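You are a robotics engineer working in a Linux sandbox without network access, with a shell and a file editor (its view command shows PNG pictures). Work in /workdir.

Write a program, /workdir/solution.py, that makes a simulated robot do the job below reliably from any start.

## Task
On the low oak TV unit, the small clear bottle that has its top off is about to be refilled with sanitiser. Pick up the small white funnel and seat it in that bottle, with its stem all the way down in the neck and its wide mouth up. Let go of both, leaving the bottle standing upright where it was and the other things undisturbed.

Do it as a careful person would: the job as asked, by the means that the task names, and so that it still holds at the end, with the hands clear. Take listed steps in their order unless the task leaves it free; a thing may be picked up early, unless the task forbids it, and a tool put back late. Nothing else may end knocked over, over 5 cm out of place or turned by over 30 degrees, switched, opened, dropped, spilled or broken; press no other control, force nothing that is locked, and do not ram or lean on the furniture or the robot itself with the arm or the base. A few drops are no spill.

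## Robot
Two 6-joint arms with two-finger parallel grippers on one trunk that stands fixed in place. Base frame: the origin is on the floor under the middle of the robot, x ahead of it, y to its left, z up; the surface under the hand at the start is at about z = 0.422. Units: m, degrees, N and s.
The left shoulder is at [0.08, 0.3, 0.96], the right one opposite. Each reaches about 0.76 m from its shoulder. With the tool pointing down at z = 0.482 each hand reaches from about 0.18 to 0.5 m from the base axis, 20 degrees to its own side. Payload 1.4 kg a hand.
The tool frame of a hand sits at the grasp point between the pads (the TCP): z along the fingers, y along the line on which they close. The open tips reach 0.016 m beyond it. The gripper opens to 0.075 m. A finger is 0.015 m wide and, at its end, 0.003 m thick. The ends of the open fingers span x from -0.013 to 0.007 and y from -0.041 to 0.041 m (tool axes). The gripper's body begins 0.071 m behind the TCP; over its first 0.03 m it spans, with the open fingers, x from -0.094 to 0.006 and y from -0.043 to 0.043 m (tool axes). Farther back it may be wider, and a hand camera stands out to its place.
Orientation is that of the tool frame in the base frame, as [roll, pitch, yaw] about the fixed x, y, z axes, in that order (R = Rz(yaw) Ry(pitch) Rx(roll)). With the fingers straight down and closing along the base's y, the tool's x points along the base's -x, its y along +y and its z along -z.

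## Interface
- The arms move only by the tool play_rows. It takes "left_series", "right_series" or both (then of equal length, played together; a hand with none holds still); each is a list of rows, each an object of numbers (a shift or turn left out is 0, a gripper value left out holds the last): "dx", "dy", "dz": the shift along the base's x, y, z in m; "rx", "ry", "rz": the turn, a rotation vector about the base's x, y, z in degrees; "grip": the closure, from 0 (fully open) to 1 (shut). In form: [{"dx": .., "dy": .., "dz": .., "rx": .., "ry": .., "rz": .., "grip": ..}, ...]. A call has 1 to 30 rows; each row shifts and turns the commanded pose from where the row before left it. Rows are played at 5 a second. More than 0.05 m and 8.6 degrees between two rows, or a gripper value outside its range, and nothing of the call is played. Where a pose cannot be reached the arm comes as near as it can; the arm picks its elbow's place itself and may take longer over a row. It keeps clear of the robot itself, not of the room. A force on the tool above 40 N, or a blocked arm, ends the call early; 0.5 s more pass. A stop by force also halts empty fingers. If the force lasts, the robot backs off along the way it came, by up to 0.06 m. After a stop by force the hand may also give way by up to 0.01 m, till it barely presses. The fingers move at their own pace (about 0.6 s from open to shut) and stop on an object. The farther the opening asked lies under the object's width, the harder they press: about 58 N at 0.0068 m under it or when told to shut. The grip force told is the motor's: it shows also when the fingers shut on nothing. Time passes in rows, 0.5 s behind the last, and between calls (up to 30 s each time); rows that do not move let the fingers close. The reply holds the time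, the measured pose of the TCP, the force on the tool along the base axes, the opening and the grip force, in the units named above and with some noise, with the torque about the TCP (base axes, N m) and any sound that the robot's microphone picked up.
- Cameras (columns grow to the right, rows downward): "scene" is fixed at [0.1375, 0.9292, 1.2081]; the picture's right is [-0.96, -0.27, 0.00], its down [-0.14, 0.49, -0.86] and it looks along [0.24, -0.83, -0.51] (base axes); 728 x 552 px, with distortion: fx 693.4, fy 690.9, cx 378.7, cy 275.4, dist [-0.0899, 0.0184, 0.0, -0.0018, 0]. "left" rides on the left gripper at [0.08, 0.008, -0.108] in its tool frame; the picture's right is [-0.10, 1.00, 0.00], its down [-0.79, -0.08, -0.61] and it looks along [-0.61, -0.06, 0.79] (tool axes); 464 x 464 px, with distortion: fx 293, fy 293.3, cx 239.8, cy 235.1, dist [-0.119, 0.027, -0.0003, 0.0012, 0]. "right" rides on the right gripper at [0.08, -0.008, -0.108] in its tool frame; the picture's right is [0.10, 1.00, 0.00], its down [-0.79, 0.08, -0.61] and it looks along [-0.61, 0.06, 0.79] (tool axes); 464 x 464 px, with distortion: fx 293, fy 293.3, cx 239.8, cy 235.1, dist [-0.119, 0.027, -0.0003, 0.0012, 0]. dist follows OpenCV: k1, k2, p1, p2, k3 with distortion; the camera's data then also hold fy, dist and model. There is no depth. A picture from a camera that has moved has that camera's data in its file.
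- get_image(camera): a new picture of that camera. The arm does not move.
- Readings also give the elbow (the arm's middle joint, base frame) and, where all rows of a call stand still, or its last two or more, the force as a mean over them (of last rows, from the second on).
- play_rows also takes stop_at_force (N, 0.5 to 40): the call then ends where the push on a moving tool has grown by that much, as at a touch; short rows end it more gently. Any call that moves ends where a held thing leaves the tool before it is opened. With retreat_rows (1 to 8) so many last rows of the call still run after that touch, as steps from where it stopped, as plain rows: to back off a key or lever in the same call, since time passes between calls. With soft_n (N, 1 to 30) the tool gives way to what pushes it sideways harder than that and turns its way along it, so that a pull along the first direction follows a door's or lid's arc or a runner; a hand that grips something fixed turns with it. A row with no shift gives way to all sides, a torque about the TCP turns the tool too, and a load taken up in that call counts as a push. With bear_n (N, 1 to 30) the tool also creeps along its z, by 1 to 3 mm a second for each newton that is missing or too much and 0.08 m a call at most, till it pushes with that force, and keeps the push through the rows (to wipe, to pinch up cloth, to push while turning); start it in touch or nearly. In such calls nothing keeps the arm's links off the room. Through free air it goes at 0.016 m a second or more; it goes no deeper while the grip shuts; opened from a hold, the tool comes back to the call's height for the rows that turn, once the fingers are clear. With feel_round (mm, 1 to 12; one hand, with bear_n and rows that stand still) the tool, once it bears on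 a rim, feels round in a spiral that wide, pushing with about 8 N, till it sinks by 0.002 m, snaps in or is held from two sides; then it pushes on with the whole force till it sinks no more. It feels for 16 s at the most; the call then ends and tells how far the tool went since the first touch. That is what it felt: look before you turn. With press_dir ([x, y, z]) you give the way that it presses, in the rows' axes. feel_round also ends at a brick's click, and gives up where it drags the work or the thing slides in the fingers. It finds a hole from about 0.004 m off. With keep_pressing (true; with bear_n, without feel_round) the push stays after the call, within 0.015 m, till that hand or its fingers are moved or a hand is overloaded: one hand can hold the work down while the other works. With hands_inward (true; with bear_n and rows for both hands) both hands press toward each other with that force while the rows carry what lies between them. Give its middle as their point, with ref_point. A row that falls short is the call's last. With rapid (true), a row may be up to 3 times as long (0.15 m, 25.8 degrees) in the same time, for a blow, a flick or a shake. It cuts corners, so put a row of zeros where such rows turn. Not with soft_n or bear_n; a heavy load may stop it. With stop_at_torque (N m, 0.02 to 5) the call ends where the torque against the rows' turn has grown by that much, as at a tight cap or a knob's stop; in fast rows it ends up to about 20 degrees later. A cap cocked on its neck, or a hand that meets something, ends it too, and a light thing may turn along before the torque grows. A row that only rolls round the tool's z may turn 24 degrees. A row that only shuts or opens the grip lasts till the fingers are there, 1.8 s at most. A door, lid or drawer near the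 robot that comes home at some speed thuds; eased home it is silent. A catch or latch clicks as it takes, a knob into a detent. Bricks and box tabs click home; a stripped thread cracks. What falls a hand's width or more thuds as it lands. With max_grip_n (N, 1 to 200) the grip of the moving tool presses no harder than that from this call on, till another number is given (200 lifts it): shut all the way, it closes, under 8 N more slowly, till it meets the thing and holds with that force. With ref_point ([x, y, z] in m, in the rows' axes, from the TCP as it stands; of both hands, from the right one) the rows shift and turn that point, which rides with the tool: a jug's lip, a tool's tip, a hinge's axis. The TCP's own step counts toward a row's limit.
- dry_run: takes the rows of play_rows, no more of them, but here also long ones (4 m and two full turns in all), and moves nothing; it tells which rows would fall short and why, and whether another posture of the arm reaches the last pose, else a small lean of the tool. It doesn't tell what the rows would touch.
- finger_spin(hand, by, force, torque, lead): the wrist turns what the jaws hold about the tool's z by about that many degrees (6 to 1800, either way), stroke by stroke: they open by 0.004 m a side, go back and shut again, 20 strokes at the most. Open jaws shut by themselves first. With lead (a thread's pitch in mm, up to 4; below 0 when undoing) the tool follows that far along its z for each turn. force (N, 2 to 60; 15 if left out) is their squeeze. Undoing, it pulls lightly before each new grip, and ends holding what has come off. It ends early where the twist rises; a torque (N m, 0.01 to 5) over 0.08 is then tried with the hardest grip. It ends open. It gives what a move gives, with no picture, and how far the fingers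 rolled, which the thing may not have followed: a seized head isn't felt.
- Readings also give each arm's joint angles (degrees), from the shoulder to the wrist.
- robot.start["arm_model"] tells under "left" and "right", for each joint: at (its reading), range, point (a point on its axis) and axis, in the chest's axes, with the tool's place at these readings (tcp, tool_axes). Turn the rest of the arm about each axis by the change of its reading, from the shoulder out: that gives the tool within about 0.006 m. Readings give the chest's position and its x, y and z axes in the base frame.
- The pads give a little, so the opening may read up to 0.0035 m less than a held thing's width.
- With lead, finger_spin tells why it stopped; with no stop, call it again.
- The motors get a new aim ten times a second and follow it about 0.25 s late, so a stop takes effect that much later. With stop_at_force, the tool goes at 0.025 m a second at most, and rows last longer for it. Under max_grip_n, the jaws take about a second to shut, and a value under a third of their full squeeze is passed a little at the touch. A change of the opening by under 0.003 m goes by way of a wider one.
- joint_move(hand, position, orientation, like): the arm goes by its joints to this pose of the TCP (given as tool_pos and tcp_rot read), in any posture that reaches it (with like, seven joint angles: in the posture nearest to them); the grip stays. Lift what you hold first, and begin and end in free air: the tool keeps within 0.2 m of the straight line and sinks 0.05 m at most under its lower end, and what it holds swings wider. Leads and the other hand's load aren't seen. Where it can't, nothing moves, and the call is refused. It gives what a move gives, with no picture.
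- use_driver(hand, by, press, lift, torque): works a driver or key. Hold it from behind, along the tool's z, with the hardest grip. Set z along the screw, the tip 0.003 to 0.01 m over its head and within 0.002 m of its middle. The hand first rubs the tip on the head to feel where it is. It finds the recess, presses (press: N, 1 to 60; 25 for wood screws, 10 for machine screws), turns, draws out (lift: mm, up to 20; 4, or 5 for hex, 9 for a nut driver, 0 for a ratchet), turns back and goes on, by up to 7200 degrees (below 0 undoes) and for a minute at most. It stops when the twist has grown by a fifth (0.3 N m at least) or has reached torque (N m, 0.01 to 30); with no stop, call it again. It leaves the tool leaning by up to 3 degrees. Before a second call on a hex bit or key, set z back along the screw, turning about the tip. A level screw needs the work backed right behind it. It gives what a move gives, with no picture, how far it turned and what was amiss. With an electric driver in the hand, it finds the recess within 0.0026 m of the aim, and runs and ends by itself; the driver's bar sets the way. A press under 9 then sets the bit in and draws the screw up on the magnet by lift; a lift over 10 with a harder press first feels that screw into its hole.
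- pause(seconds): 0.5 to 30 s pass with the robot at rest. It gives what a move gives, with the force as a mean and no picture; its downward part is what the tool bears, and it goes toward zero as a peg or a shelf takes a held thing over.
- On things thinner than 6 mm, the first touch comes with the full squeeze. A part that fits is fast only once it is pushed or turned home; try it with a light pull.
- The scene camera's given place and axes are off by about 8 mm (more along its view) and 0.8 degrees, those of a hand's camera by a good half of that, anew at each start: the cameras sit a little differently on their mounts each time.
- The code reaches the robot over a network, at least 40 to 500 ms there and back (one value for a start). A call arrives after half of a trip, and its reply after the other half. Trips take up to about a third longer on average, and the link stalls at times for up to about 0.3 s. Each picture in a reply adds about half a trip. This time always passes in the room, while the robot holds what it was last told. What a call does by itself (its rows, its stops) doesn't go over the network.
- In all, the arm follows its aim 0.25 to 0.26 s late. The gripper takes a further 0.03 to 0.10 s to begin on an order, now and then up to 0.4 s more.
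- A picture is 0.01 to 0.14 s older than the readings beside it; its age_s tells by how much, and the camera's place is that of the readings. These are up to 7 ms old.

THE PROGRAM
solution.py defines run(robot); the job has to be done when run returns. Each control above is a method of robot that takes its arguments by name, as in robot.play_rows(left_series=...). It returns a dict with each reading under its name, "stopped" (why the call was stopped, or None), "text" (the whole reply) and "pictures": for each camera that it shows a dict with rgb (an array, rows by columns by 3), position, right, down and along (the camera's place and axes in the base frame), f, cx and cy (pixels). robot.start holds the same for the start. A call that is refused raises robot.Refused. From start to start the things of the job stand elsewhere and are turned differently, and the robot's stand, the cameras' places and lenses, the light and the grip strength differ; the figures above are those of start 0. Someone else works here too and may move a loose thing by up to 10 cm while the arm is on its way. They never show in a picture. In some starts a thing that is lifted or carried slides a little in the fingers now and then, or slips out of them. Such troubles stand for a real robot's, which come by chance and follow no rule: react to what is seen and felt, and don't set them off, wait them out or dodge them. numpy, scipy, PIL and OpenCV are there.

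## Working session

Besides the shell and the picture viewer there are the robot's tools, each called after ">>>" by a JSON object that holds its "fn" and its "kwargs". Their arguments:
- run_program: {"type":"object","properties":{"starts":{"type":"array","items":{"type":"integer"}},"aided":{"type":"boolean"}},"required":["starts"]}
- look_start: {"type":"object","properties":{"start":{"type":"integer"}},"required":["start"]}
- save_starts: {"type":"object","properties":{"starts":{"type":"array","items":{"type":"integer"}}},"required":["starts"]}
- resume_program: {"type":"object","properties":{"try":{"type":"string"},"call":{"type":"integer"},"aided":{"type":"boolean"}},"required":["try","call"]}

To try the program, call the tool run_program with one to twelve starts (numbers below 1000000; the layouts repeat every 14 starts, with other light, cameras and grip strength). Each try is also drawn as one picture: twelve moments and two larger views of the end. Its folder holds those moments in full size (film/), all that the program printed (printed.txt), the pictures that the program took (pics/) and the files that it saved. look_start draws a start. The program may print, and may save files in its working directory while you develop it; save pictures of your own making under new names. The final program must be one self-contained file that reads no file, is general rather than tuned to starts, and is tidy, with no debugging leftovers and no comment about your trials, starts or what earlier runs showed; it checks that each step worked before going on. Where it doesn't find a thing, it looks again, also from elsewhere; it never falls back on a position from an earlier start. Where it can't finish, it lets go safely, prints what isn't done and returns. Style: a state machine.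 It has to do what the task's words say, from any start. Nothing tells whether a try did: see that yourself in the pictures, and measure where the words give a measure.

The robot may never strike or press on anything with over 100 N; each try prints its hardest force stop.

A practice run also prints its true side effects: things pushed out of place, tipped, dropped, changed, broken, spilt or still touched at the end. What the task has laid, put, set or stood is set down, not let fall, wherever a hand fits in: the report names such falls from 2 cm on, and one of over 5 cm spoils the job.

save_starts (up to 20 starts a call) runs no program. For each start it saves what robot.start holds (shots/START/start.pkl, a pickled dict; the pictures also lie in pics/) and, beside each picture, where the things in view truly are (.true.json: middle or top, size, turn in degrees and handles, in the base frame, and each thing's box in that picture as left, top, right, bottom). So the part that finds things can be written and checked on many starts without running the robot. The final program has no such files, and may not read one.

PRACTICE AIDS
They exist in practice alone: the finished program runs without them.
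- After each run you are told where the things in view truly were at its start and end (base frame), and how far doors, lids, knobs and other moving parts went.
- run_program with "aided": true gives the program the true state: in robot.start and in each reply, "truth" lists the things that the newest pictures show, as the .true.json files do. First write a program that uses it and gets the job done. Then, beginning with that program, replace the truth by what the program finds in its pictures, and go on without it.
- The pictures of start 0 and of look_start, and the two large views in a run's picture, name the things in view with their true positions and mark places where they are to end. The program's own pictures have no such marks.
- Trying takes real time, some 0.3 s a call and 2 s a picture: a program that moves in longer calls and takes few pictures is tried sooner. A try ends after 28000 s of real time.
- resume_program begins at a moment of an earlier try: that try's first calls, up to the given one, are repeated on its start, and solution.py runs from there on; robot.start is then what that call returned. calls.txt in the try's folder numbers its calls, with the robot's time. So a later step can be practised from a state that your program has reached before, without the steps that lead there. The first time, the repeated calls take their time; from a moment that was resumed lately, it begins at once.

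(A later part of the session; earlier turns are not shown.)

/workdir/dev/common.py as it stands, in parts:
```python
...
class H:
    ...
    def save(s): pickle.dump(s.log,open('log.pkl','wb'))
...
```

```bash
cd /workdir; sed -n 1195,1664p solution.py
```

```text
        if bottle:
            capped = has_cap(view, bottle, hidden_by)
            if capped is False or (capped is None and length((bottle.pos - expected.pos) * LEVEL) < 0.025):
                return bottle
    return None


def level_by_bottles(arm, view):
    """Square a hand's axes and its view by the small bottles in the picture."""
    guesses = [pose for _, pose in scan(view, BOTTLE, [BOTTLE_STANDING])[:3]]
    fits = [fit(view, BOTTLE, guess, reaches=(3, 2, 1.5, 1.5)) for guess in guesses]
    axes = [pose.axis for pose, agree in fits if agree > 0.5 and degrees_between(pose.axis, UP) < 9]
    arm.level(view, unit(sum(axes, 0.5 * UP)))


def settled(funnel):
    """The funnel in the nearest of the ways in which it can rest on the table."""
    x, y, z = funnel.axis
    stance = STANDING if z > 0.8 else UPSIDE_DOWN if z < -0.5 else lying(np.arctan2(y, x))
    return Pose(funnel.pos * LEVEL + stance.pos, stance.axis)


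def is_seated(funnel, bottle):
    offset = funnel.pos - bottle.pos
    beside = length(offset - funnel.axis * (offset @ funnel.axis))
    return offset @ bottle.axis < SEAT + 0.006 and beside < 0.008 and degrees_between(funnel.axis, bottle.axis) < 15


class Job:
    """The state machine. Each state is a method that gives the next state."""

    def __init__(self, robot):
        self.robot = robot
        self.arms = [Arm(robot, "left"), Arm(robot, "right")]
        self.arm = self.arms[0]  # the one at work
        self.room = None
        self.leg = None
        self.funnel = None  # its pose as the working hand saw it before gripping it
        self.held = None  # its pose in the tool frame while it is gripped
        self.gripped_at = None  # the tool's pose when it gripped
        self.doubted = None  # where the funnel was mapped when the hand last found it elsewhere
        self.lost_funnel = 0  # times that a reaching hand didn't find it again
        self.dead_ends = 0  # times that no plan was found since the funnel was last moved
        self.failures = []  # legs that went wrong
        self.mouth = None  # where the bottle's mouth was before the stem touched it
        self.missed_entries = 0
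        self.range_error = 0.0  # how much too far off the camera takes the neck to be, compared with the stem
        self.obstacle = None  # why the last plan failed
        self.done = False

    def run(self):
        state = self.survey
        for count in range(MOST_STATES + 3):
            try:
                state = state() if count < MOST_STATES else self.give_up()
            except Stopped:
                state = self.rethink
            if state is None or self.done:
                break
        if self.done:
            print("Done: the funnel is seated in the bottle.")
        else:
            print(f"Not done: the funnel is not seated in the bottle, as {self.obstacle or 'too many steps failed'}.")

    # ------------------------------------------------------------ moves

    def travel(self, arm, pos, rot):
        if not arm.aim_known:
            arm.settle_aim()
        near = length(pos - arm.pos) < 0.05 and Rotation.from_matrix(rot @ arm.rot.T).magnitude() < 0.3
        if not (near and arm.move(pos, rot)):
            arm.follow(route(self.room, arm, pos, rot, self.held), 0.08 if self.held else 0.12)

    def stand_off(self, pos, rot):
        self.travel(self.arm, pos + STAND_OFF * way_out(rot), rot)

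    def park(self, arm):
        self.travel(arm, *lookout(arm, 0))

    def placing(self, hold, target):
        """The tool's pose that puts the hold at the target with the least turn."""
        rot = turn(turn_onto(self.arm.rot @ hold.axis, target.axis)) @ self.arm.rot
        return target.pos - rot @ hold.pos, rot

    def bring(self, hold, target, offset):
        """Move straight till the hold is at the target plus the offset, unless that takes a large turn."""
        pos, rot = self.placing(hold, target)
        return degrees_between(self.arm.rot @ hold.axis, target.axis) < 12 and self.arm.move(pos + offset, rot)

    def lift(self):
        """Raise the gripped funnel a little. Tells whether it came along."""
        try:
            self.arm.shift(UP * 0.02)
        except Stopped:
            return False
        return self.arm.holds_something() and bool(self.see_held(self.arm.look()))

    def back_off(self):
        arm = self.arm
        if arm.pos[2] < TABLE_Z + 0.19:
            arm.shift(0.035 * UP if self.held else -0.022 * arm.rot @ FINGER_LINE)
            arm.shift(0.06 * way_out(arm.rot))

    def let_go(self):
        self.held = None
        self.arm.set_fingers(self.leg.grip.opening if self.leg else OPEN_GAP)
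        self.back_off()
        self.arm.set_fingers(OPEN_GAP)

    # ------------------------------------------------------------ sights

    def see_held(self, view):
        """Measure anew how the funnel sits in the fingers. A faint outline can only confirm the last measure."""
        expected = self.arm.from_tool(self.held)
        if view.shows(FUNNEL.edges(expected, view.pos, 0.003)[0]).mean() < 0.4:  # hidden by the fingers
            return expected if self.arm.holds_something() else None
        funnel, agree = track(view, FUNNEL, expected, swung(expected, self.arm.pos))
        if agree > SURE:
            self.held = self.arm.to_tool(funnel)
            return funnel
        return believed(funnel, agree, expected) and expected

    def see_neck(self, memory=0.0):
        """Measure funnel and bottle in one picture, keeping a share of the bottle's last distance.

        Tells whether both were found.
        """
        view, before = self.arm.look(), self.room.bottle
        funnel = self.see_held(view)
        bottle = funnel and track_bottle(view, before.pos, funnel, before)
        if bottle:
            change = self.sight() * ((bottle.pos - before.pos) @ self.sight())
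            self.room.bottle = Pose(bottle.pos - memory * change, bottle.axis)
        return bool(bottle)

    def note_funnel(self, view, funnel):
        """Keep the funnel's pose, and square the hand's axes by the way it rests on the table."""
        if on_table(funnel):
            funnel = self.arm.level(view, funnel.axis, settled(funnel).axis)(funnel)
            self.arm.table_error = (funnel.pos - settled(funnel).pos)[2]
        self.funnel, self.room.funnel = funnel, settled(funnel) if on_table(funnel) else funnel

    def sight(self):
        return unit(self.room.bottle.pos - self.arm.pos - self.arm.rot @ self.arm.camera_pos)

    def neck(self):
        """The middle of the bottle's mouth."""
        return self.room.bottle.pos - self.range_error * self.sight()

    def depth(self):
        """How far the held funnel's tip is below the top of the neck."""
        funnel = self.arm.from_tool(self.held)
        return (self.neck() - funnel.pos + FUNNEL_HEIGHT * funnel.axis) @ self.room.bottle.axis

    def tilt(self):
        return degrees_between(self.arm.rot @ self.held.axis, self.room.bottle.axis)

    def stem(self, rise=None):
        """A point on the held funnel's stem in the tool frame: so far over its tip, else the nearest to the neck."""
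        return self.held.pos - self.held.axis * (FUNNEL_HEIGHT - (max(self.depth(), 0) if rise is None else rise))

    def from_stem(self, point, rise=None):
        """The way from that point of the stem to another."""
        return point - self.arm.pos - self.arm.rot @ self.stem(rise)

    def stem_is_inside(self):
        return self.depth() > 0.003 and length(self.from_stem(self.neck()) * LEVEL) < 0.006

    def met_rim(self, lowered_from):
        """Whether the tip has come to stand on the rim. If so, its seeming height there corrects the range."""
        heights = lowered_from[-2:] + [-self.depth()]
        stalled = len(heights) > 2 and heights[0] - heights[2] < 0.0013 and max(heights) < 0.0055
        if not (stalled and (self.arm.bears_down() or sum(height < 0.0015 for height in lowered_from) > 3)):
            return False
        steepness = self.sight() @ self.room.bottle.axis
        error = self.range_error - np.median(heights) * steepness / (steepness ** 2 + 0.1)
        self.range_error = np.clip(error, -0.0035, 0.0035)
        return True

    # ------------------------------------------------------------ states

    def survey(self):
        """Look over the table from both hands and the fixed camera."""
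        arms = sorted(self.arms, key=lambda arm: arm is not self.arm)
        views = []
        for number in range(2 + min(self.dead_ends, 1)):
            for arm in arms:
                self.travel(arm, *lookout(arm, number))
                views.append(arm.look())
                level_by_bottles(arm, views[-1])
                if number:
                    self.park(arm)
        views.append(View(self.robot.get_image(camera="scene")["pictures"]["scene"]))
        self.room = Room(views, self.room.posts if self.room and self.dead_ends < 2 else [])
        for arm in arms:  # after a dead end, hope for more reach till a closer look tells
            arm.table_error = 0.008 * self.dead_ends - 0.005
        return self.choose

    def choose(self):
        """Plan the next leg: which hand, which grip, and where to."""
        room = self.room
        missing = [name for name, thing in (("funnel", room.funnel), ("open bottle", room.bottle), ("wall", room.wall))
                   if not thing]
        holding = (self.arm, self.leg.grip._replace(hold=self.held)) if self.held else ()
        leg = None if missing else plan(room, self.arms, self.failures, *holding)
        if not leg:
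            self.obstacle = f"the {missing[0]} was not found" if missing else "no hand can take it there"
            self.dead_ends += 1
            return self.give_up if self.dead_ends > 4 else self.put_back if self.held else self.survey
        self.leg, self.obstacle = leg, None
        if leg.arm is not self.arm:
            self.park(self.arm)
            self.arm = leg.arm
        return self.carry if self.held else self.approach

    def approach(self):
        """Bring the open hand near the funnel and find it from there."""
        arm, room = self.arm, self.room
        mapped = room.funnel
        self.stand_off(*best_pose(room, arm, self.leg.grip, mapped))
        view = arm.look()
        funnel = find_funnel(view, mapped)
        if not funnel:
            return self.survey
        self.note_funnel(view, funnel)
        confirmed = self.doubted is not None and length(mapped.pos - self.doubted) < 0.015
        if length((room.funnel.pos - mapped.pos) * LEVEL) > 0.025 and not confirmed:
            self.doubted = mapped.pos
            return self.survey
        room.shift(room.funnel.pos - mapped.pos)
        return self.reach

    def reach(self):
        """Bring the fingers round the funnel, looking on the way."""
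        arm, room = self.arm, self.room
        leg = plan(room, self.arms, self.failures, arm)
        if not leg:
            return self.choose
        self.leg = leg
        pos, rot = best_pose(room, arm, leg.grip, room.funnel)
        self.stand_off(pos, rot)
        arm.set_fingers(leg.grip.opening)
        if leg.manner == "rake":
            return self.rake
        back = -rot @ FINGER_LINE
        for offset in (STAND_OFF * way_out(rot), 0.05 * way_out(rot), 0.022 * back, 0 * back):
            moved = any(self.bring(leg.grip.hold, self.funnel, offset + short * back) for short in (0, 0.002, 0.004))
            view = arm.look()
            funnel = moved and track_funnel(view, self.funnel)
            if not funnel:
                self.lost_funnel += 1
                return self.recover if moved and self.lost_funnel < 2 else self.rethink
            self.note_funnel(view, funnel)
        return self.grip

    def grip(self):
        """Centre the fingers on the funnel, close them lightly, lift it and see that it comes along."""
        arm, hold = self.arm, self.leg.grip.hold
        for _ in range(4):
            miss = arm.to_tool(self.funnel).pos - hold.pos
            if np.all(np.abs(miss) < [0.0025, 0.0012, 0.003]):
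                break
            if abs(miss[2]) > 0.003:
                arm.shift(arm.rot @ miss, hold.pos, 0.02)
            arm.trim(hold.pos, self.funnel.pos, arm.rot[:, :2], 0.0008)
            self.funnel = track_funnel(arm.look(), self.funnel) or self.funnel
        if length(arm.to_tool(self.funnel).pos - hold.pos) > 0.008:
            return self.rethink
        self.held, self.gripped_at = arm.to_tool(self.funnel), (arm.pos, arm.rot)
        arm.shut()
        if not arm.holds_something():
            return self.rethink
        if self.leg.manner == "tug":
            return self.tug
        if not self.lift():
            arm.move(*self.gripped_at)
            self.held = None
            return self.rethink
        self.dead_ends = 0
        return self.carry if degrees_between(self.held.axis, hold.axis) < 12 else self.choose

    def tug(self):
        """Slide the funnel in from the edge of reach, to where it can be gripped well."""
        moved = self.arm.shift((self.leg.target.pos - self.room.funnel.pos) * LEVEL + 0.004 * UP)
        if not (moved and self.arm.holds_something()):
            self.held = None
            return self.rethink
        self.dead_ends = 0
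        self.let_go()
        return self.survey

    def rake(self):
        """Set one finger before the mouth of a funnel that no grip reaches, and push it round toward the arm."""
        arm, hold = self.arm, self.leg.grip.hold
        back, inward = -arm.rot @ FINGER_LINE, unit((arm.base - self.funnel.pos) * LEVEL)

        def go(offset):
            return arm.shift(self.funnel.pos + offset - arm.from_tool(hold).pos, hold.pos, 0.03)

        for offset in (0.05 * way_out(arm.rot), 0.022 * back, 0 * back):
            self.funnel = track_funnel(arm.look(), self.funnel)
            if not self.funnel:
                return self.recover
            go(offset)
        if any(go(short * inward - RAKE_DIP * UP) for short in (0.008, 0.012, 0.016, 0.02)):
            arm.shift(self.leg.target.pos - self.room.funnel.pos, hold.pos, 0.03)
        self.back_off()
        return self.survey

    def carry(self):
        """Take the funnel to just before its target, and look at both from there."""
        arm, room = self.arm, self.room
        target = self.leg.target if on_table(self.leg.target) else seated_in(room.bottle)
        goal = best_pose(room, arm, self.leg.grip._replace(hold=self.held), target)
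        if goal is None:
            return self.choose
        self.stand_off(*goal)
        view = arm.look()
        funnel = self.see_held(view)
        if not funnel:
            return self.put_back if arm.holds_something() else self.recover
        if on_table(target):
            level_by_bottles(arm, view)
            return self.set_down
        bottle = find_bottle(view, room.bottle, funnel)
        if not bottle and arm.shift(-0.03 * way_out(arm.rot)):
            view = arm.look()
            bottle = find_bottle(view, room.bottle, self.see_held(view) or funnel)
        if not bottle:
            return self.put_back
        bottle = arm.level(view, bottle.axis)(bottle)
        elsewhere = length((bottle.pos - room.bottle.pos) * LEVEL) > 0.025
        if not elsewhere:
            room.shift(bottle.pos - room.bottle.pos)
        room.bottle, self.range_error = bottle, RANGE_BIAS
        if elsewhere:
            return self.choose
        if arm.solve(*self.placing(self.held, seated_in(bottle)))[1] < 0.015:  # farther off than planned for
            self.stand_off(*(best_pose(room, arm, self.leg.grip._replace(hold=self.held), seated_in(bottle)) or goal))
        return self.align

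    def align(self):
        """Hold the funnel upright, a finger's width over the neck."""
        for depth in (-0.03, -0.014, -0.014, -0.014):
            if not (self.bring(self.held, seated_in(self.room.bottle), UP * (FULL_DEPTH - depth)) and self.see_neck()):
                return self.recover
            if depth > -0.02 and self.tilt() < 3:
                break
        return self.enter

    def enter(self):
        """Steer the stem's tip into the neck, a few millimetres for each picture.

        The shoulder sticks the most, so the tip is first put on the arc along which the shoulder lowers it.
        """
        arm, lowered_from = self.arm, []
        self.mouth = self.neck()
        for step in range(25):
            tip, height = self.stem(0), -self.depth()
            way = unit(arm.levers(arm.joints, tip)[0][1])
            across = frame_along(way)[:, :2]
            aside = unit(self.sight() * LEVEL) * AIM_OFF[self.missed_entries % len(AIM_OFF)]
            miss = self.from_stem(self.neck() + aside - 0.0003 * unit(way * LEVEL), 0)
            off, over_rim = length(miss @ across), height > 0.0015
            lowering = off < (0.0008 + 0.00003 * step if over_rim else 0.003)
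            if over_rim:
                self.mouth = self.neck()
            if lowering:
                arm.creep(tip, 0.7 * miss * over_rim, across, 0.004 if over_rim else 0.003)
                lowered_from.append(height)
            elif not over_rim:
                break
            elif off > 0.0035:
                arm.shift(miss + way * HOVER / way[2], tip, 0.02)
            else:
                arm.creep(tip, 0.7 * miss, across, height - np.clip(height, HOVER - 0.003, HOVER + 0.001))
            if not self.see_neck(memory=0.5) or (lowering and self.met_rim(lowered_from)) or self.tilt() > 7:
                break
            if self.stem_is_inside():
                return self.insert
            if arm.spare < 0.003:  # a straight arm can't be steered
                return self.rethink
        return self.withdraw

    def insert(self):
        """Lower the stem down the neck, seeing at each step that it is inside, and let go at the bottom."""
        arm, last = self.arm, FULL_DEPTH - 0.0015
        for depth, doubt in ((0.013, 0.002), (last, 0.002), (last, 0.0045), (last, 0.0055)):
            by = self.from_stem(self.mouth) * LEVEL - UP * (depth - self.depth())
            if not (arm.shift(by, self.stem(), 0.015) and self.see_neck(memory=0.5) and self.stem_is_inside()):
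                break
            pushed, leaning = length((self.neck() - self.mouth) * LEVEL), degrees_between(self.room.bottle.axis, UP)
            if (pushed < 0.004 or leaning < 2) and self.depth() > last - doubt:
                self.let_go()
                return self.check
            arm.trim(self.stem(), self.mouth, np.eye(3)[:, :2], 0.0018)
        return self.withdraw

    def withdraw(self):
        """Lift the stem clear of the neck, to aim again."""
        self.missed_entries += 1
        self.arm.shift(UP * max(0.014 + self.depth(), 0.003), self.stem())
        self.room.bottle = Pose(self.room.bottle.pos - (self.room.bottle.axis - UP) * BOTTLE_HEIGHT, UP)
        if self.missed_entries % len(AIM_OFF) == 0:
            return self.rethink
        if not self.see_neck():
            return self.recover
        return self.enter if self.tilt() < 4 else self.align

    def set_down(self):
        """Put the funnel on the table, for a new grip or for the other hand."""
        for height in (0.03, 0.008):
            offset = UP * (self.arm.table_error + height)
            if not (self.bring(self.held, self.leg.target, offset) and self.see_held(self.arm.look())):
                return self.put_back if self.arm.holds_something() else self.recover
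        self.bring(self.held, self.leg.target, UP * (self.arm.table_error - 0.001))
        self.let_go()
        return self.survey

    def put_back(self):
        """Put the funnel down where it was picked up, to look again with empty hands."""
        self.failures.append(self.leg)
        pos, rot = self.gripped_at
        self.stand_off(pos, rot)
        for offset in (0.02 * UP, 0 * UP):
            self.arm.move(pos + offset, rot)
        self.let_go()
        return self.survey

    def check(self):
        """See, from up to three places, that the funnel sits deep and upright in the standing bottle."""
        arm, room = self.arm, self.room
        room.funnel = None
        for _ in range(3):
            view = arm.look()
            bottle = find_bottle(view, room.bottle, seated_in(room.bottle))
            funnel = bottle and believed(*track(view, FUNNEL, seated_in(bottle), swung(seated_in(bottle), bottle.pos)))
            if funnel and is_seated(funnel, bottle) and degrees_between(bottle.axis, UP) < 8:
                return self.finish
            room.funnel = funnel or room.funnel
            arm.shift(-0.01 * way_out(arm.rot))
        return self.choose if room.funnel else self.survey

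    def rethink(self):
        """Count a failure against this hand and grip, so that the next plan prefers others."""
        self.failures += [self.leg] if self.leg else []
        return self.recover

    def recover(self):
        """Get clear after a stop or a failed step, and go on with or without the funnel."""
        if self.held and self.arm.holds_something():
            self.back_off()
            return self.choose
        bottle = self.room and self.room.bottle
        at_neck = bottle and length(self.arm.pos - seated_in(bottle).pos) < 0.05
        self.let_go()
        return self.check if at_neck else self.survey

    def finish(self):
        self.done = True
        self.park(self.arm)

    def give_up(self):
        if self.held:
            self.put_back()
        self.park(self.arm)


def run(robot):
    Job(robot).run()
```

```bash
cd /workdir; cat dev/mont.py; cat dev/replay.py | head -60; cat dev/resume.py; cat dev/keep.sh; python3 - <<'E'
from PIL import Image, ImageDraw
names='043 045 048 050 052 055 057 059 061 064 066 079'.split()
W=400
m=Image.new('RGB',(W*4,W*3))
for i,n in enumerate(names):
    im=Image.open(f'runs/062_start166/pics/{n}_left.png').convert('RGB').resize((W,W))
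    ImageDraw.Draw(im).text((4,4),n,fill=(255,255,0))
    m.paste(im,((i%4)*W,(i//4)*W))
m.save('/tmp/m.png')
E
```

```text
import cv2,numpy as np
def mont(ims,path='/tmp/m.png',cols=4):
    ims=list(ims)
    while len(ims)%cols: ims.append(ims[0]*0)
    cv2.imwrite(path,np.vstack([np.hstack(ims[i:i+cols]) for i in range(0,len(ims),cols)]))
from util import *
import core
core.trace=lambda *a,**k:None
class Fake: pass
def frames(run):
    """(call, arm name, view, {shape: (expected, pose, agree)}, truth, gap) for each tracked picture"""
    cache=f'/tmp/frames_{run}.pkl'
    L=runlog(run)
    if os.path.exists(cache): rows=pickle.load(open(cache,'rb'))
    else:
        r=Fake(); r.start=dict(L['start']); r.start['pictures']={c:dict(p,rgb=np.zeros((8,8,3),np.uint8)) for c,p in L['start']['pictures'].items()}
        arms={n:Arm(r,n) for n in('left','right')}; rows=[]
        for n,(name,k,rep) in enumerate(L['log'],1):
            if name=='play_rows':
                arms['left' if 'left_series' in k else 'right'].read(rep)
            elif k['camera']!='scene':
                a=arms[k['camera']]; p,T=picture(run,n,L); r.get_image=lambda camera:{'pictures':{camera:p}}
                v=a.look(); fs=[f for f in L['fits'] if f[0]==n and f[1] in('track','find_near')]
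                if fs: rows.append((n,a.name,np.packbits(v.free>.5),fs,a.gap))
        pickle.dump(rows,open(cache,'wb'))
    for n,name,free,fs,gap in rows:
        p,T=picture(run,n,L); v=View(p); v.free=np.unpackbits(free).reshape(v.free.shape).astype(np.float32); v.pos,v.axes=fs[0][3],fs[0][4]
        yield n,name,v,{f[2]:(Pose(*f[7]),f[5] and Pose(*f[5]),f[6]) for f in fs},T,gap
def show(v,shape,pose,size=480,half=None,hidden_by=None,extra=()):
    P,O,K=shape.edges(pose,v.pos,.0012); keep=v.shows(P)
    if hidden_by is not None: keep&=~FUNNEL.covers(hidden_by,v.pos,P,margin=.0015)
    off=np.arange(-2,2.01,.5); st,sc=strengths(v,P,O,K,off); m,h=peaks(st,off,1.5); ok=(np.abs(m)<.8)&(h>3)
    uv=v.project(P); c=(uv.min(0)+uv.max(0))/2; half=half or np.abs(uv-c).max()*1.2; k=-size/2/half
    M=np.array([[k,0,size/2-k*c[0]],[0,k,size/2-k*c[1]]])
    im=cv2.warpAffine(v.rgb.astype(np.uint8)[...,::-1].copy(),M,(size,size),flags=cv2.INTER_CUBIC)
    for u,o,kk in zip((uv-c)*k+size/2,ok,keep): cv2.circle(im,tuple(int(x*16) for x in u),20,(255,0,0) if not kk else (0,255,0) if o else (0,0,255),-1,cv2.LINE_AA,4)
    return im
def surveys(run):
    """(call, views) for each survey"""
    L=runlog(run)
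    for f in L['fits']:
        if f[1]!='room': continue
        n=f[0]; calls=[i for i in range(1,n+1) if L['log'][i-1][0]=='get_image'][-len(f[3]):]
        views=[]
        for c,(pos,axes,free) in zip(calls,f[3]):
            p,T=picture(run,c,L); v=View(p); v.pos,v.axes=pos,axes; v.free=np.unpackbits(free)[:v.free.size].reshape(v.free.shape).astype(np.float32); v.raw=View(p); views.append(v)
        yield n,views
_run2 = run
def run(robot):
    if "arm_model" not in robot.start or len(robot.start.get("pictures") or {}) < 3:
        base = _pk.load(open("/workdir/shots/3/start.pkl", "rb")) if "arm_model" not in robot.start else robot.start
        start = dict(base)
        start["pictures"] = {c: robot.get_image(camera=c)["pictures"][c] for c in ("left", "right", "scene")}
        start.update({k: v for k, v in robot.pause(seconds=0.5).items() if k != "pictures"})
        class R:
            def __getattr__(self, n): return getattr(robot, n)
        r = R(); r.start = start; robot_ = r
    else:
        robot_ = robot
    _run2(robot_)
#!/bin/bash
for d in /workdir/runs/*_start*; do b=$(basename $d); if [ -d $d/pics ] && [ ! -d /workdir/data/$b ]; then mkdir -p /workdir/data/$b; cp -l $d/pics/* /workdir/data/$b/ 2>/dev/null || cp $d/pics/* /workdir/data/$b/; fi; done
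```

View /tmp/m.png

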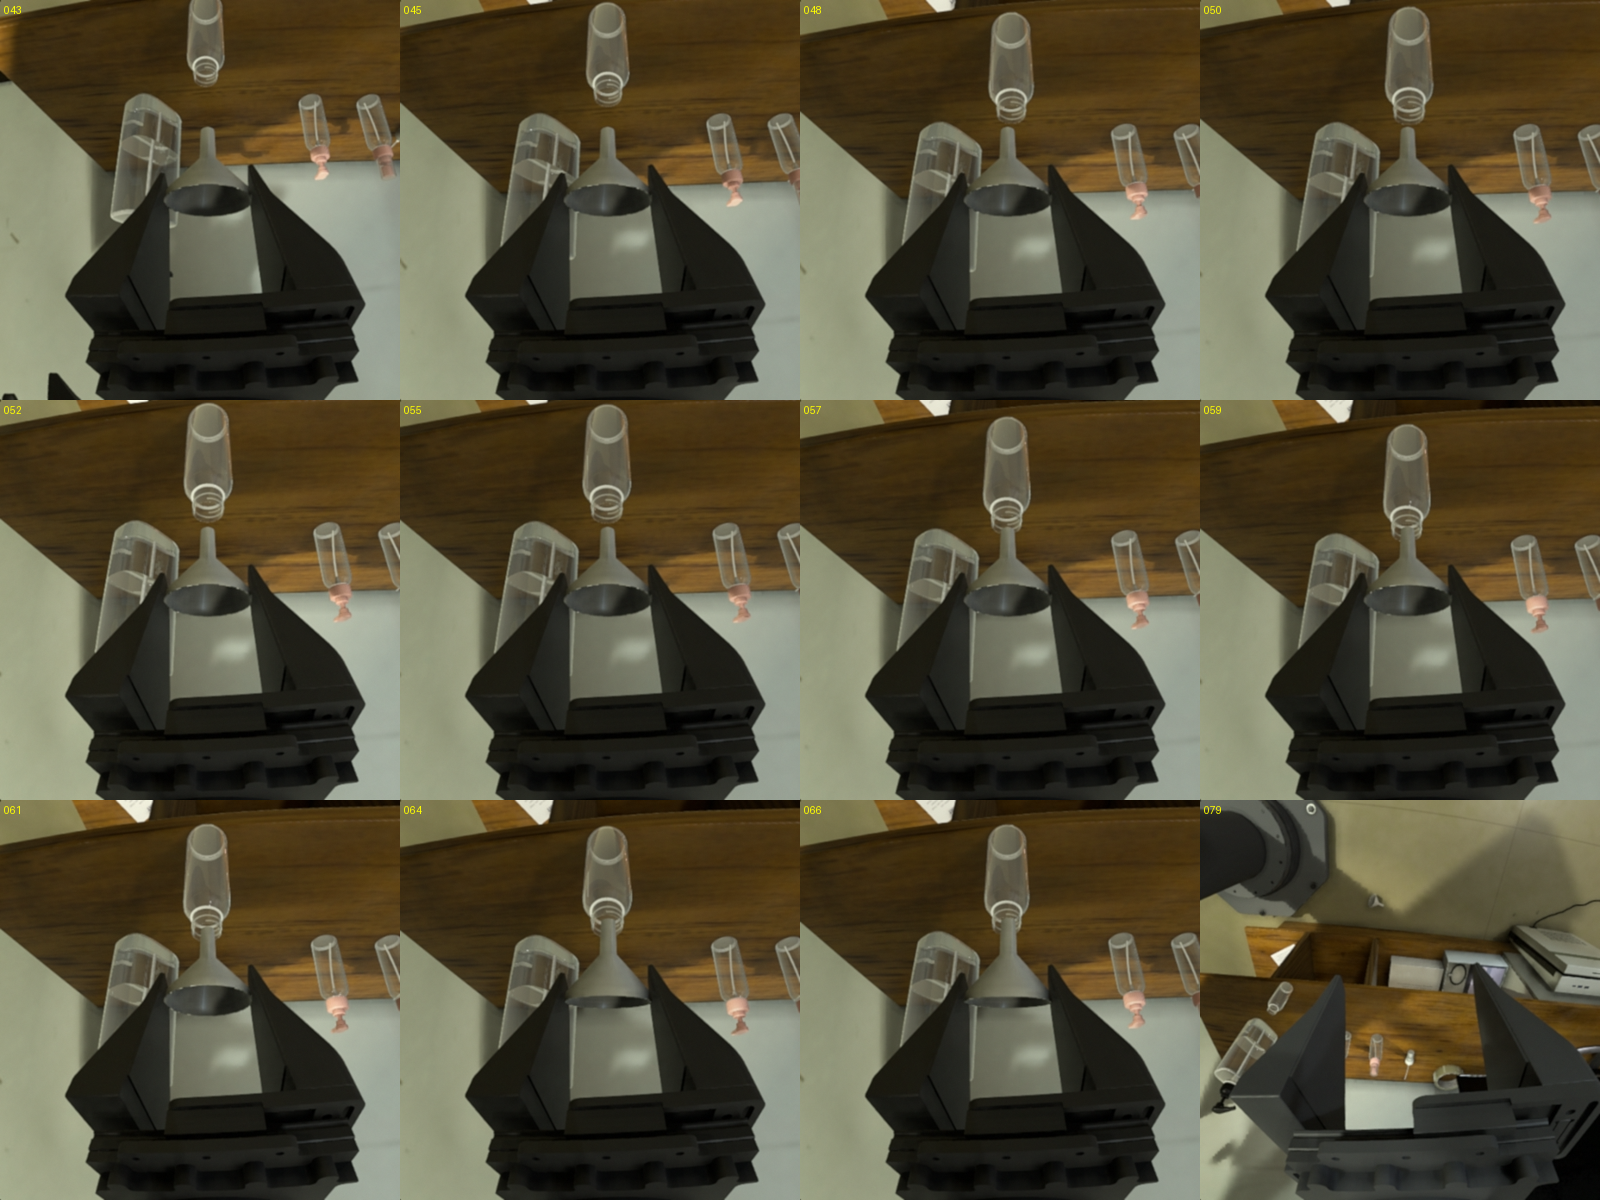

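```bash
cd /workdir; sed -n 436,710p solution.py; cat > solution.py <<'E'
def run(robot):
    s = robot.start
    print(s.get("text"))
    print(s.get("stopped"))
    r = robot.get_image(camera="left")
    print([t for t in r.get("truth", []) if "funnel" in str(t.get("name")) or "white-topped" in str(t.get("name"))])
    r = robot.get_image(camera="scene")
    print([t for t in r.get("truth", []) if "funnel" in str(t.get("name"))])
E
```

```text
def both_fingers(points, gap):
    moved = points + np.multiply.outer(gap, [[0, 0.5, 0]])
    return np.stack([moved, moved * [1, -1, 1]], -3)


class Stopped(Exception):
    """A move was refused or ended early by the robot."""


class Arm:
    """One arm: its kinematics, and moves that allow for the friction in its joints.

    Joint angles here are: bearing, upper arm from the vertical, elbow's bend, wrist's bend,
    wrist's side bend and roll. Tool axes are the true ones, which differ from those read by `skew`.
    """

    LAG = np.radians([0.17, 0.8, 0.33, 0.45, 0.3, 0.35])  # a joint stops this far short of its aim
    MOST_LEAD = np.radians([0.5, 2.0, 1.5, 1.5, 1.0, 1.0])  # and is never aimed farther ahead than this
    RESERVE = np.radians([4.5, 1.2, 4.5, 4.5, 4.5, 4.5])  # plans keep this far from each joint's limits
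    NIMBLENESS = np.array([0.0, 0.0, 0.15, 1.0, 1.0, 0.0])  # how much each is used for the smallest moves

    def __init__(self, robot, name):
        self.robot, self.name = robot, name
        model = robot.start["arm_model"][name]
        moving = [0, 1, 3, 4, 5, 6]
        chest = np.array(robot.start["chest position"])
        points, tcp = np.array(model["point"])[moving] + chest, np.array(model["tcp"]) + chest
        tool = Rotation.from_matrix(np.array(model["tool_axes"]).T).as_matrix()
        wrist = points[5] + tool[:, 2] * ((points[4] - points[5]) @ tool[:, 2])
        self.base = at_height(points[0], points[1, 2])
        self.links = length(np.diff([self.base, *points[1:4], wrist], axis=0))
        self.wrist = (wrist - tcp) @ tool
        self.skew = np.eye(3)
        at = self.solve(tcp, tool)[0]
        signs = np.sign(dot(self.chain(at)[3], np.array(model["axis"])[moving]))
        spans = np.radians(np.array(model["range"]) - np.array(model["at"])[:, None])[moving]
        self.limits = np.sort(at[:, None] + signs[:, None] * spans).T
        self.mount = None  # how far the camera sits from its given place, in the tool frame
        self.finger_views = []
        self.table_error = 0.0  # how much too high its readings put the table
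        self.read(robot.start)
        self.aim, self.aim_known = self.joints, False
        view = View(robot.start["pictures"][name])
        self.camera_pos, self.camera_axes = (view.pos - self.pos) @ self.read_rot, self.read_rot.T @ view.axes

    def read(self, reply):
        self.pos = np.array(reply[self.name + "_tool_pos"], float)
        self.read_rot = Rotation.from_euler("xyz", reply[self.name + "_tcp_rot"], degrees=True).as_matrix()
        self.gap = reply[self.name + "_finger_gap"]
        self.motors = list(reply[self.name + "_joint angles"])

    @property
    def rot(self):
        return self.read_rot @ self.skew

    @property
    def joints(self):
        return self.solve(self.pos, self.rot)[0]

    @property
    def spare(self):
        return self.solve(self.pos, self.rot)[1]

    def to_tool(self, pose):
        return Pose((pose.pos - self.pos) @ self.rot, pose.axis @ self.rot)

    def from_tool(self, pose):
        return Pose(self.pos + self.rot @ pose.pos, self.rot @ pose.axis)

    def solve(self, pos, rot):
        """Joint angles for tool poses, and the reach that is left at each."""
        rot = rot @ self.skew.T
        wrist = pos + rot @ self.wrist - self.base
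        around = np.arctan2(wrist[..., 1], wrist[..., 0])
        ahead, side = bearing(around), bearing(around + np.pi / 2)
        z = rot[..., 2]
        pitch = np.arctan2(dot(z, ahead), z[..., 2]) % (2 * np.pi)
        side_bend = np.arcsin(np.clip(dot(z, side), -1, 1))
        level_y = unit(side - z * dot(z, side)[..., None])
        roll = np.arctan2(dot(np.cross(level_y, rot[..., 1]), z), dot(level_y, rot[..., 1]))
        offset, upper, fore, last = self.links
        out = dot(wrist, ahead) - offset - last * np.sin(pitch)
        rise = wrist[..., 2] - last * np.cos(pitch)
        span = np.hypot(out, rise)
        elbow = np.arccos(np.clip((span ** 2 - upper ** 2 - fore ** 2) / (2 * upper * fore), -1, 1))
        shoulder = np.arctan2(out, rise) - np.arctan2(fore * np.sin(elbow), upper + fore * np.cos(elbow))
        joints = np.stack([around, shoulder, elbow, pitch - shoulder - elbow, side_bend, roll], -1)
        return joints, upper + fore - span

    def chain(self, joints):
        """Tool position and axes as they would be read, then the joints' places and axes."""
        around, shoulder, elbow, bend, side_bend, roll = np.moveaxis(joints, -1, 0)[..., None]
        ahead, side = bearing(around[..., 0]), bearing(around[..., 0] + np.pi / 2)
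        places = [self.base + 0 * ahead]
        for link, pitch in zip(self.links, (np.pi / 2, shoulder, shoulder + elbow, shoulder + elbow + bend)):
            way = ahead * np.sin(pitch) + UP * np.cos(pitch)
            places.append(places[-1] + link * way)
        z = way * np.cos(side_bend) + side * np.sin(side_bend)
        level_y = side * np.cos(side_bend) - way * np.sin(side_bend)
        y = level_y * np.cos(roll) + np.cross(z, level_y) * np.sin(roll)
        rot = np.stack([np.cross(y, z), y, z], -1)
        axes = [UP + 0 * ahead, side, side, side, np.cross(way, side), z]
        return places[-1] - rot @ self.wrist, rot, np.stack(places + places[-1:], -2), np.stack(axes, -2)

    def trunk_gap(self, joints):
        """How far the forearm, the wrist, the gripper's body and the camera stay from the robot's trunk."""
        pos, rot, places, _ = self.chain(joints)
        elbow, bend = places[..., 2, :], places[..., 3, :]
        parts = np.stack([(elbow + bend) / 2, bend] + [pos + rot @ ball[:3] for ball in HAND_BALLS[[7, -1]]], -2)
        gaps = np.minimum(length(parts - np.clip(parts, *CHEST)), length(parts * LEVEL) - WAIST)
        return np.min(gaps - [0.045, 0.062, 0.045, 0.036], axis=-1)

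    def can_take(self, joints, spare, with_reserve=False):
        least, margins = (0.004, self.RESERVE) if with_reserve else (-0.002, self.RESERVE / 4)
        toward_chest = joints[..., 1] / 2 - joints[..., 0] * np.sign(self.base[1])
        in_range = np.all((joints > self.limits[0] + margins) & (joints < self.limits[1] - margins), -1)
        clear = (toward_chest < np.radians(104) - margins[0]) & (self.trunk_gap(joints) > 0.015 * with_reserve)
        return (spare > least) & in_range & clear

    def levers(self, joints, point):
        """How a point in the tool frame moves for each radian of each joint, and how the tool turns."""
        pos, rot, places, axes = self.chain(joints)
        return np.cross(axes, pos + rot @ self.skew @ point - places), axes

    def balls(self, joints, gap, held=None):
        """Centres and radii of balls that cover the fingers, the hand, a held funnel and the forearm."""
        pos, rot, places, axes = self.chain(joints)
        fingers = both_fingers(FINGER_FRAME, gap + np.zeros(len(pos))).reshape(len(pos), -1, 3)
        solid = np.vstack([HAND_BALLS] + ([np.r_[held.pos - 0.018 * held.axis, 0.03]] if held else []))
        hand = [pos[:, None] + part @ np.swapaxes(rot @ self.skew, 1, 2) for part in (fingers, solid[:, :3])]
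        elbow, bend, wrist = (places[:, k] for k in (2, 3, 4))
        motor = wrist - 0.058 * axes[:, 4]
        links = [motor, (motor + bend) / 2] + [bend + (elbow - bend) * share for share in (0, 0.2, 0.4, 0.6)]
        radii = np.r_[np.zeros(fingers.shape[1]), solid[:, 3], np.full(len(links), 0.045)]
        return np.concatenate(hand + [np.stack(links, 1)], 1), radii

    def line(self, pos, rot, start=None):
        """Joint angles along a straight move, and whether the arm can make it."""
        start_pos, start_rot = start or (self.pos, self.rot)
        shares = np.linspace(0, 1, 9)[:, None]
        rots = turn(shares * Rotation.from_matrix(rot @ start_rot.T).as_rotvec()) @ start_rot
        joints, spare = self.solve(start_pos + shares * (pos - start_pos), rots)
        return joints, self.can_take(joints, spare)[1:].all()

    def play(self, rows, **options):
        for first in range(0, len(rows), 30):
            try:
                reply = self.robot.play_rows(**{self.name + "_series": rows[first:first + 30]}, **options)
            except self.robot.Refused as refusal:
                self.aim, self.aim_known = self.joints, False
                raise Stopped(str(refusal)) from refusal
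            self.read(reply)
            if reply["stopped"] or "out of reach" in reply["text"]:
                self.aim, self.aim_known = self.joints, False
                raise Stopped(reply["stopped"] or "out of reach")

    def settle_aim(self):
        """Command the pose that the hand has, in free air; only then is it known exactly what the motors aim at."""
        joints, angles = self.joints, Rotation.from_matrix(self.read_rot).as_euler("xyz", degrees=True)
        try:
            self.read(self.robot.joint_move(hand=self.name, position=self.pos.tolist(),
                                            orientation=angles.tolist(), like=self.motors))
        except self.robot.Refused:
            return
        self.aim, self.aim_known = joints, True

    def follow(self, path, speed, creeping=False):
        """Move along a path of joint angles, aiming each joint ahead by what it will lag.

        When creeping, each joint is instead aimed on from its last aim, so that one that has stuck comes loose.
        """
        path = np.vstack([self.joints, path])
        pos, rot = self.chain(path)[:2]
        turned = Rotation.from_matrix(rot[1:] @ np.swapaxes(rot[:-1], -1, -2)).magnitude()
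        bent = np.abs(np.diff(path[:, 1:4], axis=0)).max(axis=1)
        spans = [length(np.diff(pos, axis=0)) / speed, turned / np.radians(25), bent / (BEND_PER_METRE * speed)]
        times = np.r_[0, np.cumsum(np.max(spans, axis=0))]
        moments = np.linspace(0, times[-1], 2 + int(times[-1] / ROW_TIME))
        steps = np.column_stack([np.interp(moments, times, angles) for angles in path.T])
        aims, lead = [self.aim], self.aim - self.joints
        kept = np.clip(lead, -self.MOST_LEAD, self.MOST_LEAD)
        least, most = (np.minimum(kept, 0), np.maximum(kept, 0)) if creeping else (-self.LAG, self.LAG)
        for before, after in zip(steps, steps[1:]):
            lead = np.clip(lead + 6 * (after - before), least, most)
            aims.append(np.clip(after + lead, self.limits[0] + 0.003, self.limits[1] - 0.003))
        pos, rot = self.chain(np.array(aims))[:2]
        turns = Rotation.from_matrix(rot[1:] @ np.swapaxes(rot[:-1], -1, -2)).as_rotvec(degrees=True)
        rows = [dict(zip(("dx", "dy", "dz", "rx", "ry", "rz"), row))
                for row in np.hstack([np.diff(pos, axis=0), turns]).tolist()]
        self.aim = aims[-1]
        try:
            self.play(rows + [{"dx": 0.0}] * 2)
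        except Stopped as stop:
            come = steps[:length(steps - self.joints).argmin()]
            if str(stop) == "out of reach" and len(come) > 1:  # go back a little, or the next move may be barred too
                self.follow(come[:-7:-1], speed / 2)
            raise

    def move(self, pos, rot, speed=0.04):
        path, possible = self.line(pos, rot)
        if possible:
            self.follow(path, speed)
        return possible

    def shift(self, by, point=np.zeros(3), speed=0.04):
        """Move a point of the tool frame straight. Near full stretch the tool tilts a little to spare the elbow."""
        path = [self.joints]
        for _ in range(12):
            levers, axes = self.levers(path[-1], point)
            shares = np.linalg.solve(np.eye(6) + 10 * axes @ axes.T, levers)
            path.append(path[-1] + shares @ np.linalg.solve(levers.T @ shares, by / 12))
        possible = self.can_take(path[-1], 0)
        if possible:
            self.follow(path, speed)
        return possible

    def creep(self, point, by, ways, drop=0.0):
        """Move such a point slightly along two ways, and lower it along its arc round the shoulder."""
        levers = self.levers(self.joints, point)[0]
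        shares = self.NIMBLENESS[:, None] * (levers @ ways)
        change = shares @ np.linalg.solve(ways.T @ levers.T @ shares + 4e-4 * np.eye(2), by @ ways)
        change[1] = -drop / levers[1, 2]
        self.follow(self.joints + change, 0.03, creeping=True)

    def trim(self, point, target, ways, tolerance):
        """Creep till such a point is at the target, along two ways."""
        for _ in range(6):
            miss = target - self.pos - self.rot @ point
            if length(miss @ ways) < tolerance:
                break
            self.creep(point, 0.8 * miss, ways)

    def bears_down(self):
        """Whether the shoulder is aimed farther down than its friction explains."""
        return (self.aim - self.joints)[1] > 1.3 * self.LAG[1]

    def set_fingers(self, gap):
        self.play([{"grip": 1 - gap / OPEN_GAP}] + [{"dx": 0.0}] * 3, max_grip_n=CLOSING_FORCE)

    def shut(self):
        self.set_fingers(0.0)
        self.play([{"dx": 0.0}] * 3)
        self.play([{"grip": 1.0}] + [{"dx": 0.0}] * 3, max_grip_n=HOLDING_FORCE)

    def holds_something(self):
        self.play([{"grip": 1.0}] + [{"dx": 0.0}] * 5)
        return self.gap > 0.0006

    def look(self):
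        """A picture from this hand, with the camera put where it truly is and the hand blanked."""
        view = View(self.robot.get_image(camera=self.name)["pictures"][self.name])
        self.read_rot = view.axes @ self.camera_axes.T
        self.pos = view.pos - self.read_rot @ self.camera_pos
        view.pos, view.axes = self.camera_pos, self.camera_axes
        if self.gap > 0.06 and len(self.finger_views) < 4:
            self.finger_views.append(finger_scores(view, self.gap))
            scores = np.sum(self.finger_views, axis=0)
            self.mount = MOUNT_SHIFTS[scores > scores.max() - 0.01 * len(self.finger_views)].mean(axis=0)
        view.pos = view.pos + self.mount
        for finger in both_fingers(FINGER_HULL, self.gap):
            view.blank(finger)
        view.blank(lattice([0.007, -0.06], [-0.075, 0.075], [-0.062, -0.1]))
        view.pos, view.axes = self.pos + self.rot @ view.pos, self.rot @ view.axes
        return view

    def level(self, view, seen, true=UP):
        """Correct the tool's axes and the view by a seen direction whose true one is known."""
        fix = turn(turn_onto(seen, true)) if degrees_between(seen, true) < 10 else np.eye(3)
        self.skew = self.read_rot.T @ fix @ self.rot
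        view.pos, view.axes = self.pos + fix @ (view.pos - self.pos), fix @ view.axes
        return lambda pose: Pose(self.pos + fix @ (pose.pos - self.pos), fix @ pose.axis)


MOUNT_SHIFTS = lattice(np.arange(-10, 10.1, 1), np.arange(-8, 8.1, 0.5), np.arange(-13, 13.1, 1)) / 1000
```

>>> {"fn": "resume_program", "kwargs": {"try": "062_start166", "call": 57, "aided": true}}

```text
start 166: the program ran to its end; ended at 110 s after 2 calls; force stops 0; side effects: funnel is still touched; picture: runs/063_start166/film.png
truly, at the start (base frame, m): small funnel middle [0.412, 0.025, 0.445], turned 106.0 degrees; small white-topped spray bottle middle [0.33, -0.032, 0.467], turned -47.0 degrees; large black pump head middle [0.373, -0.193, 0.654], slid to -0.0 (shut 0.0, open 0.014); large black pump top middle [0.37, -0.199, 0.531], turned 165.0 degrees; large black-topped pump bottle middle [0.37, -0.199, 0.52], turned 165.0 degrees; small pink pump middle [0.529, -0.04, 0.533], slid to -0.0 (shut 0.0, open 0.006); pink pump top middle [0.525, -0.037, 0.474], turned -41.0 degrees; pink spray button middle [0.587, 0.022, 0.533], slid to -0.0 (shut 0.0, open 0.005); clear spray cover middle [0.587, 0.022, 0.529], turned -35.0 degrees; small pink-topped lotion bottle middle [0.525, -0.037, 0.467], turned -41.0 degrees; pink spray top middle [0.587, 0.022, 0.475], turned -35.0 degrees; small pink-topped spray bottle middle [0.587, 0.022, 0.467], turned -35.0 degrees; white spray button middle [0.69, 0.056, 0.432], slid to -0.0 (shut 0.0, open 0.005); clear spray cover middle [0.693, 0.054, 0.432], turned -135.0 degrees; white spray top middle [0.73, 0.015, 0.436], turned -135.0 degrees
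truly, at the end (base frame, m): small funnel middle [0.312, -0.006, 0.638], turned 145.0 degrees; small white-topped spray bottle middle [0.33, -0.032, 0.467], turned -47.0 degrees; large black pump head middle [0.373, -0.193, 0.654], slid to -0.0 (shut 0.0, open 0.014); large black pump top middle [0.37, -0.199, 0.531], turned 165.0 degrees; large black-topped pump bottle middle [0.37, -0.199, 0.52], turned 165.0 degrees; small pink pump middle [0.529, -0.04, 0.533], slid to -0.0 (shut 0.0, open 0.006); pink pump top middle [0.525, -0.037, 0.474], turned -41.0 degrees; small pink-topped lotion bottle middle [0.525, -0.037, 0.467], turned -41.0 degrees; pink spray button middle [0.587, 0.022, 0.533], slid to -0.0 (shut 0.0, open 0.005); clear spray cover middle [0.587, 0.022, 0.529], turned -35.0 degrees; pink spray top middle [0.587, 0.022, 0.475], turned -35.0 degrees; small pink-topped spray bottle middle [0.587, 0.022, 0.467], turned -35.0 degrees; white spray button middle [0.69, 0.056, 0.432], slid to -0.0 (shut 0.0, open 0.005); clear spray cover middle [0.693, 0.054, 0.432], turned -135.0 degrees
truly, parts that move: large black pump head slides from 0 (shut) to 14 (open) mm: -0 at the start, -0 to -0 on the way, -0 at the end; small pink pump slides from 0 (shut) to 6 (open) mm: -0 at the start, -0 to -0 on the way, -0 at the end; pink spray button slides from 0 (shut) to 5 (open) mm: -0 at the start, -0 to -0 on the way, -0 at the end; white spray button slides from 0 (shut) to 5 (open) mm: -0 at the start, -0 to -0 on the way, -0 at the end
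clock: 110.2
left_tool_pos: [0.3115, -0.0057, 0.658]
left_tcp_rot: [-175.5, 27.1, 133.6]
left_force: [1.2, -1.1, -2.4]
left_mean force: [1.02, -2.24, -2.9]
left_ft_torque: [-0.01, -0.02, 0.06]
left_finger_gap: 0.0456
left_grip_force: 11.0
left_joint angles: [48.9, 51.6, 0.0, 119.3, -18.2, 86.6, 2.2]
left_elbow: [0.2088, 0.1283, 1.1258]
right_tool_pos: [0.2804, -0.2996, 0.8009]
right_tcp_rot: [-179.6, -5.3, -140.0]
right_force: [1.1, 1.2, -1.2]
right_mean force: [0.97, 0.47, -0.85]
right_ft_torque: [-0.02, 0.01, -0.04]
right_finger_gap: 0.0754
right_grip_force: 0.1
right_joint angles: [8.4, 16.2, 0.0, 132.2, 35.9, 93.1, -31.5]
right_elbow: [0.154, -0.2861, 1.2134]
left joints allow a turn about the tool's z of: [110.0, -120.0]
chest position: [-0.0, -0.0001, 0.96]
chest axes: [[1.0, 0.0, 0.0], [0.0, 1.0, 0.0], [0.0, 0.0, 1.0]]
None
[{'name': 'small funnel', 'centre': [0.312, -0.006, 0.638], 'size': [0.048, 0.046, 0.047], 'yaw': 145.0, 'tilt': 17, 'foot_top_z': [0.606, 0.67]}, {'name': 'small white-topped spray bottle', 'centre': [0.33, -0.032, 0.467], 'size': [0.031, 0.031, 0.091], 'yaw': -47.0, 'tilt': 0, 'foot_top_z': [0.422, 0.513]}]
[{'name': 'small funnel', 'centre': [0.312, -0.006, 0.638], 'size': [0.048, 0.046, 0.047], 'yaw': 145.0, 'tilt': 17, 'foot_top_z': [0.606, 0.67]}]
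```

>>> {"fn": "resume_program", "kwargs": {"try": "062_start166", "call": 58, "aided": true}}

```text
start 166: the program ran to its end; ended at 113 s after 2 calls; force stops 0; side effects: funnel is still touched; picture: runs/064_start166/film.png
truly, at the start (base frame, m): small funnel middle [0.412, 0.025, 0.445], turned 106.0 degrees; small white-topped spray bottle middle [0.33, -0.032, 0.467], turned -47.0 degrees; large black pump head middle [0.373, -0.193, 0.654], slid to -0.0 (shut 0.0, open 0.014); large black pump top middle [0.37, -0.199, 0.531], turned 165.0 degrees; large black-topped pump bottle middle [0.37, -0.199, 0.52], turned 165.0 degrees; small pink pump middle [0.529, -0.04, 0.533], slid to -0.0 (shut 0.0, open 0.006); pink pump top middle [0.525, -0.037, 0.474], turned -41.0 degrees; pink spray button middle [0.587, 0.022, 0.533], slid to -0.0 (shut 0.0, open 0.005); clear spray cover middle [0.587, 0.022, 0.529], turned -35.0 degrees; small pink-topped lotion bottle middle [0.525, -0.037, 0.467], turned -41.0 degrees; pink spray top middle [0.587, 0.022, 0.475], turned -35.0 degrees; small pink-topped spray bottle middle [0.587, 0.022, 0.467], turned -35.0 degrees; white spray button middle [0.69, 0.056, 0.432], slid to -0.0 (shut 0.0, open 0.005); clear spray cover middle [0.693, 0.054, 0.432], turned -135.0 degrees; white spray top middle [0.73, 0.015, 0.436], turned -135.0 degrees
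truly, at the end (base frame, m): small funnel middle [0.315, 0.002, 0.593], turned 132.0 degrees; small white-topped spray bottle middle [0.33, -0.032, 0.467], turned -47.0 degrees; large black pump head middle [0.373, -0.193, 0.654], slid to -0.0 (shut 0.0, open 0.014); large black pump top middle [0.37, -0.199, 0.531], turned 165.0 degrees; small pink pump middle [0.529, -0.04, 0.533], slid to -0.0 (shut 0.0, open 0.006); large black-topped pump bottle middle [0.37, -0.199, 0.52], turned 165.0 degrees; pink pump top middle [0.525, -0.037, 0.474], turned -41.0 degrees; small pink-topped lotion bottle middle [0.525, -0.037, 0.467], turned -41.0 degrees; pink spray button middle [0.587, 0.022, 0.533], slid to -0.0 (shut 0.0, open 0.005); clear spray cover middle [0.587, 0.022, 0.529], turned -35.0 degrees; pink spray top middle [0.587, 0.022, 0.475], turned -35.0 degrees; small pink-topped spray bottle middle [0.587, 0.022, 0.467], turned -35.0 degrees; white spray button middle [0.69, 0.056, 0.432], slid to -0.0 (shut 0.0, open 0.005); clear spray cover middle [0.693, 0.054, 0.432], turned -135.0 degrees; white spray top middle [0.73, 0.015, 0.436], turned -135.0 degrees
truly, parts that move: large black pump head slides from 0 (shut) to 14 (open) mm: -0 at the start, -0 to -0 on the way, -0 at the end; small pink pump slides from 0 (shut) to 6 (open) mm: -0 at the start, -0 to -0 on the way, -0 at the end; pink spray button slides from 0 (shut) to 5 (open) mm: -0 at the start, -0 to -0 on the way, -0 at the end; white spray button slides from 0 (shut) to 5 (open) mm: -0 at the start, -0 to -0 on the way, -0 at the end
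clock: 113.0
left_tool_pos: [0.3133, 0.0071, 0.6117]
left_tcp_rot: [-173.4, 42.6, 118.8]
left_force: [0.4, -0.5, 2.2]
left_mean force: [0.11, -1.6, 2.9]
left_ft_torque: [0.03, 0.04, 0.08]
left_finger_gap: 0.0465
left_grip_force: 8.6
left_joint angles: [42.7, 64.8, 0.0, 126.7, -50.9, 71.1, -14.4]
left_elbow: [0.2498, 0.1243, 1.0738]
right_tool_pos: [0.2804, -0.2996, 0.8009]
right_tcp_rot: [-179.6, -5.3, -140.0]
right_force: [1.0, 1.2, -1.2]
right_mean force: [0.96, 0.46, -0.91]
right_ft_torque: [-0.02, 0.01, -0.04]
right_finger_gap: 0.0754
right_grip_force: 0.1
right_joint angles: [8.4, 16.2, 0.0, 132.2, 35.9, 93.1, -31.5]
right_elbow: [0.154, -0.2861, 1.2134]
left joints allow a turn about the tool's z of: [70.0, -140.0]
chest position: [-0.0, -0.0001, 0.96]
chest axes: [[1.0, 0.0, 0.0], [0.0, 1.0, 0.0], [0.0, 0.0, 1.0]]
None
[{'name': 'small funnel', 'centre': [0.315, 0.002, 0.593], 'size': [0.048, 0.046, 0.047], 'yaw': 132.0, 'tilt': 2, 'foot_top_z': [0.569, 0.618]}, {'name': 'small white-topped spray bottle', 'centre': [0.33, -0.032, 0.467], 'size': [0.031, 0.031, 0.091], 'yaw': -47.0, 'tilt': 0, 'foot_top_z': [0.422, 0.513]}]
[{'name': 'small funnel', 'centre': [0.315, 0.002, 0.593], 'size': [0.048, 0.046, 0.047], 'yaw': 132.0, 'tilt': 2, 'foot_top_z': [0.569, 0.618]}]
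```

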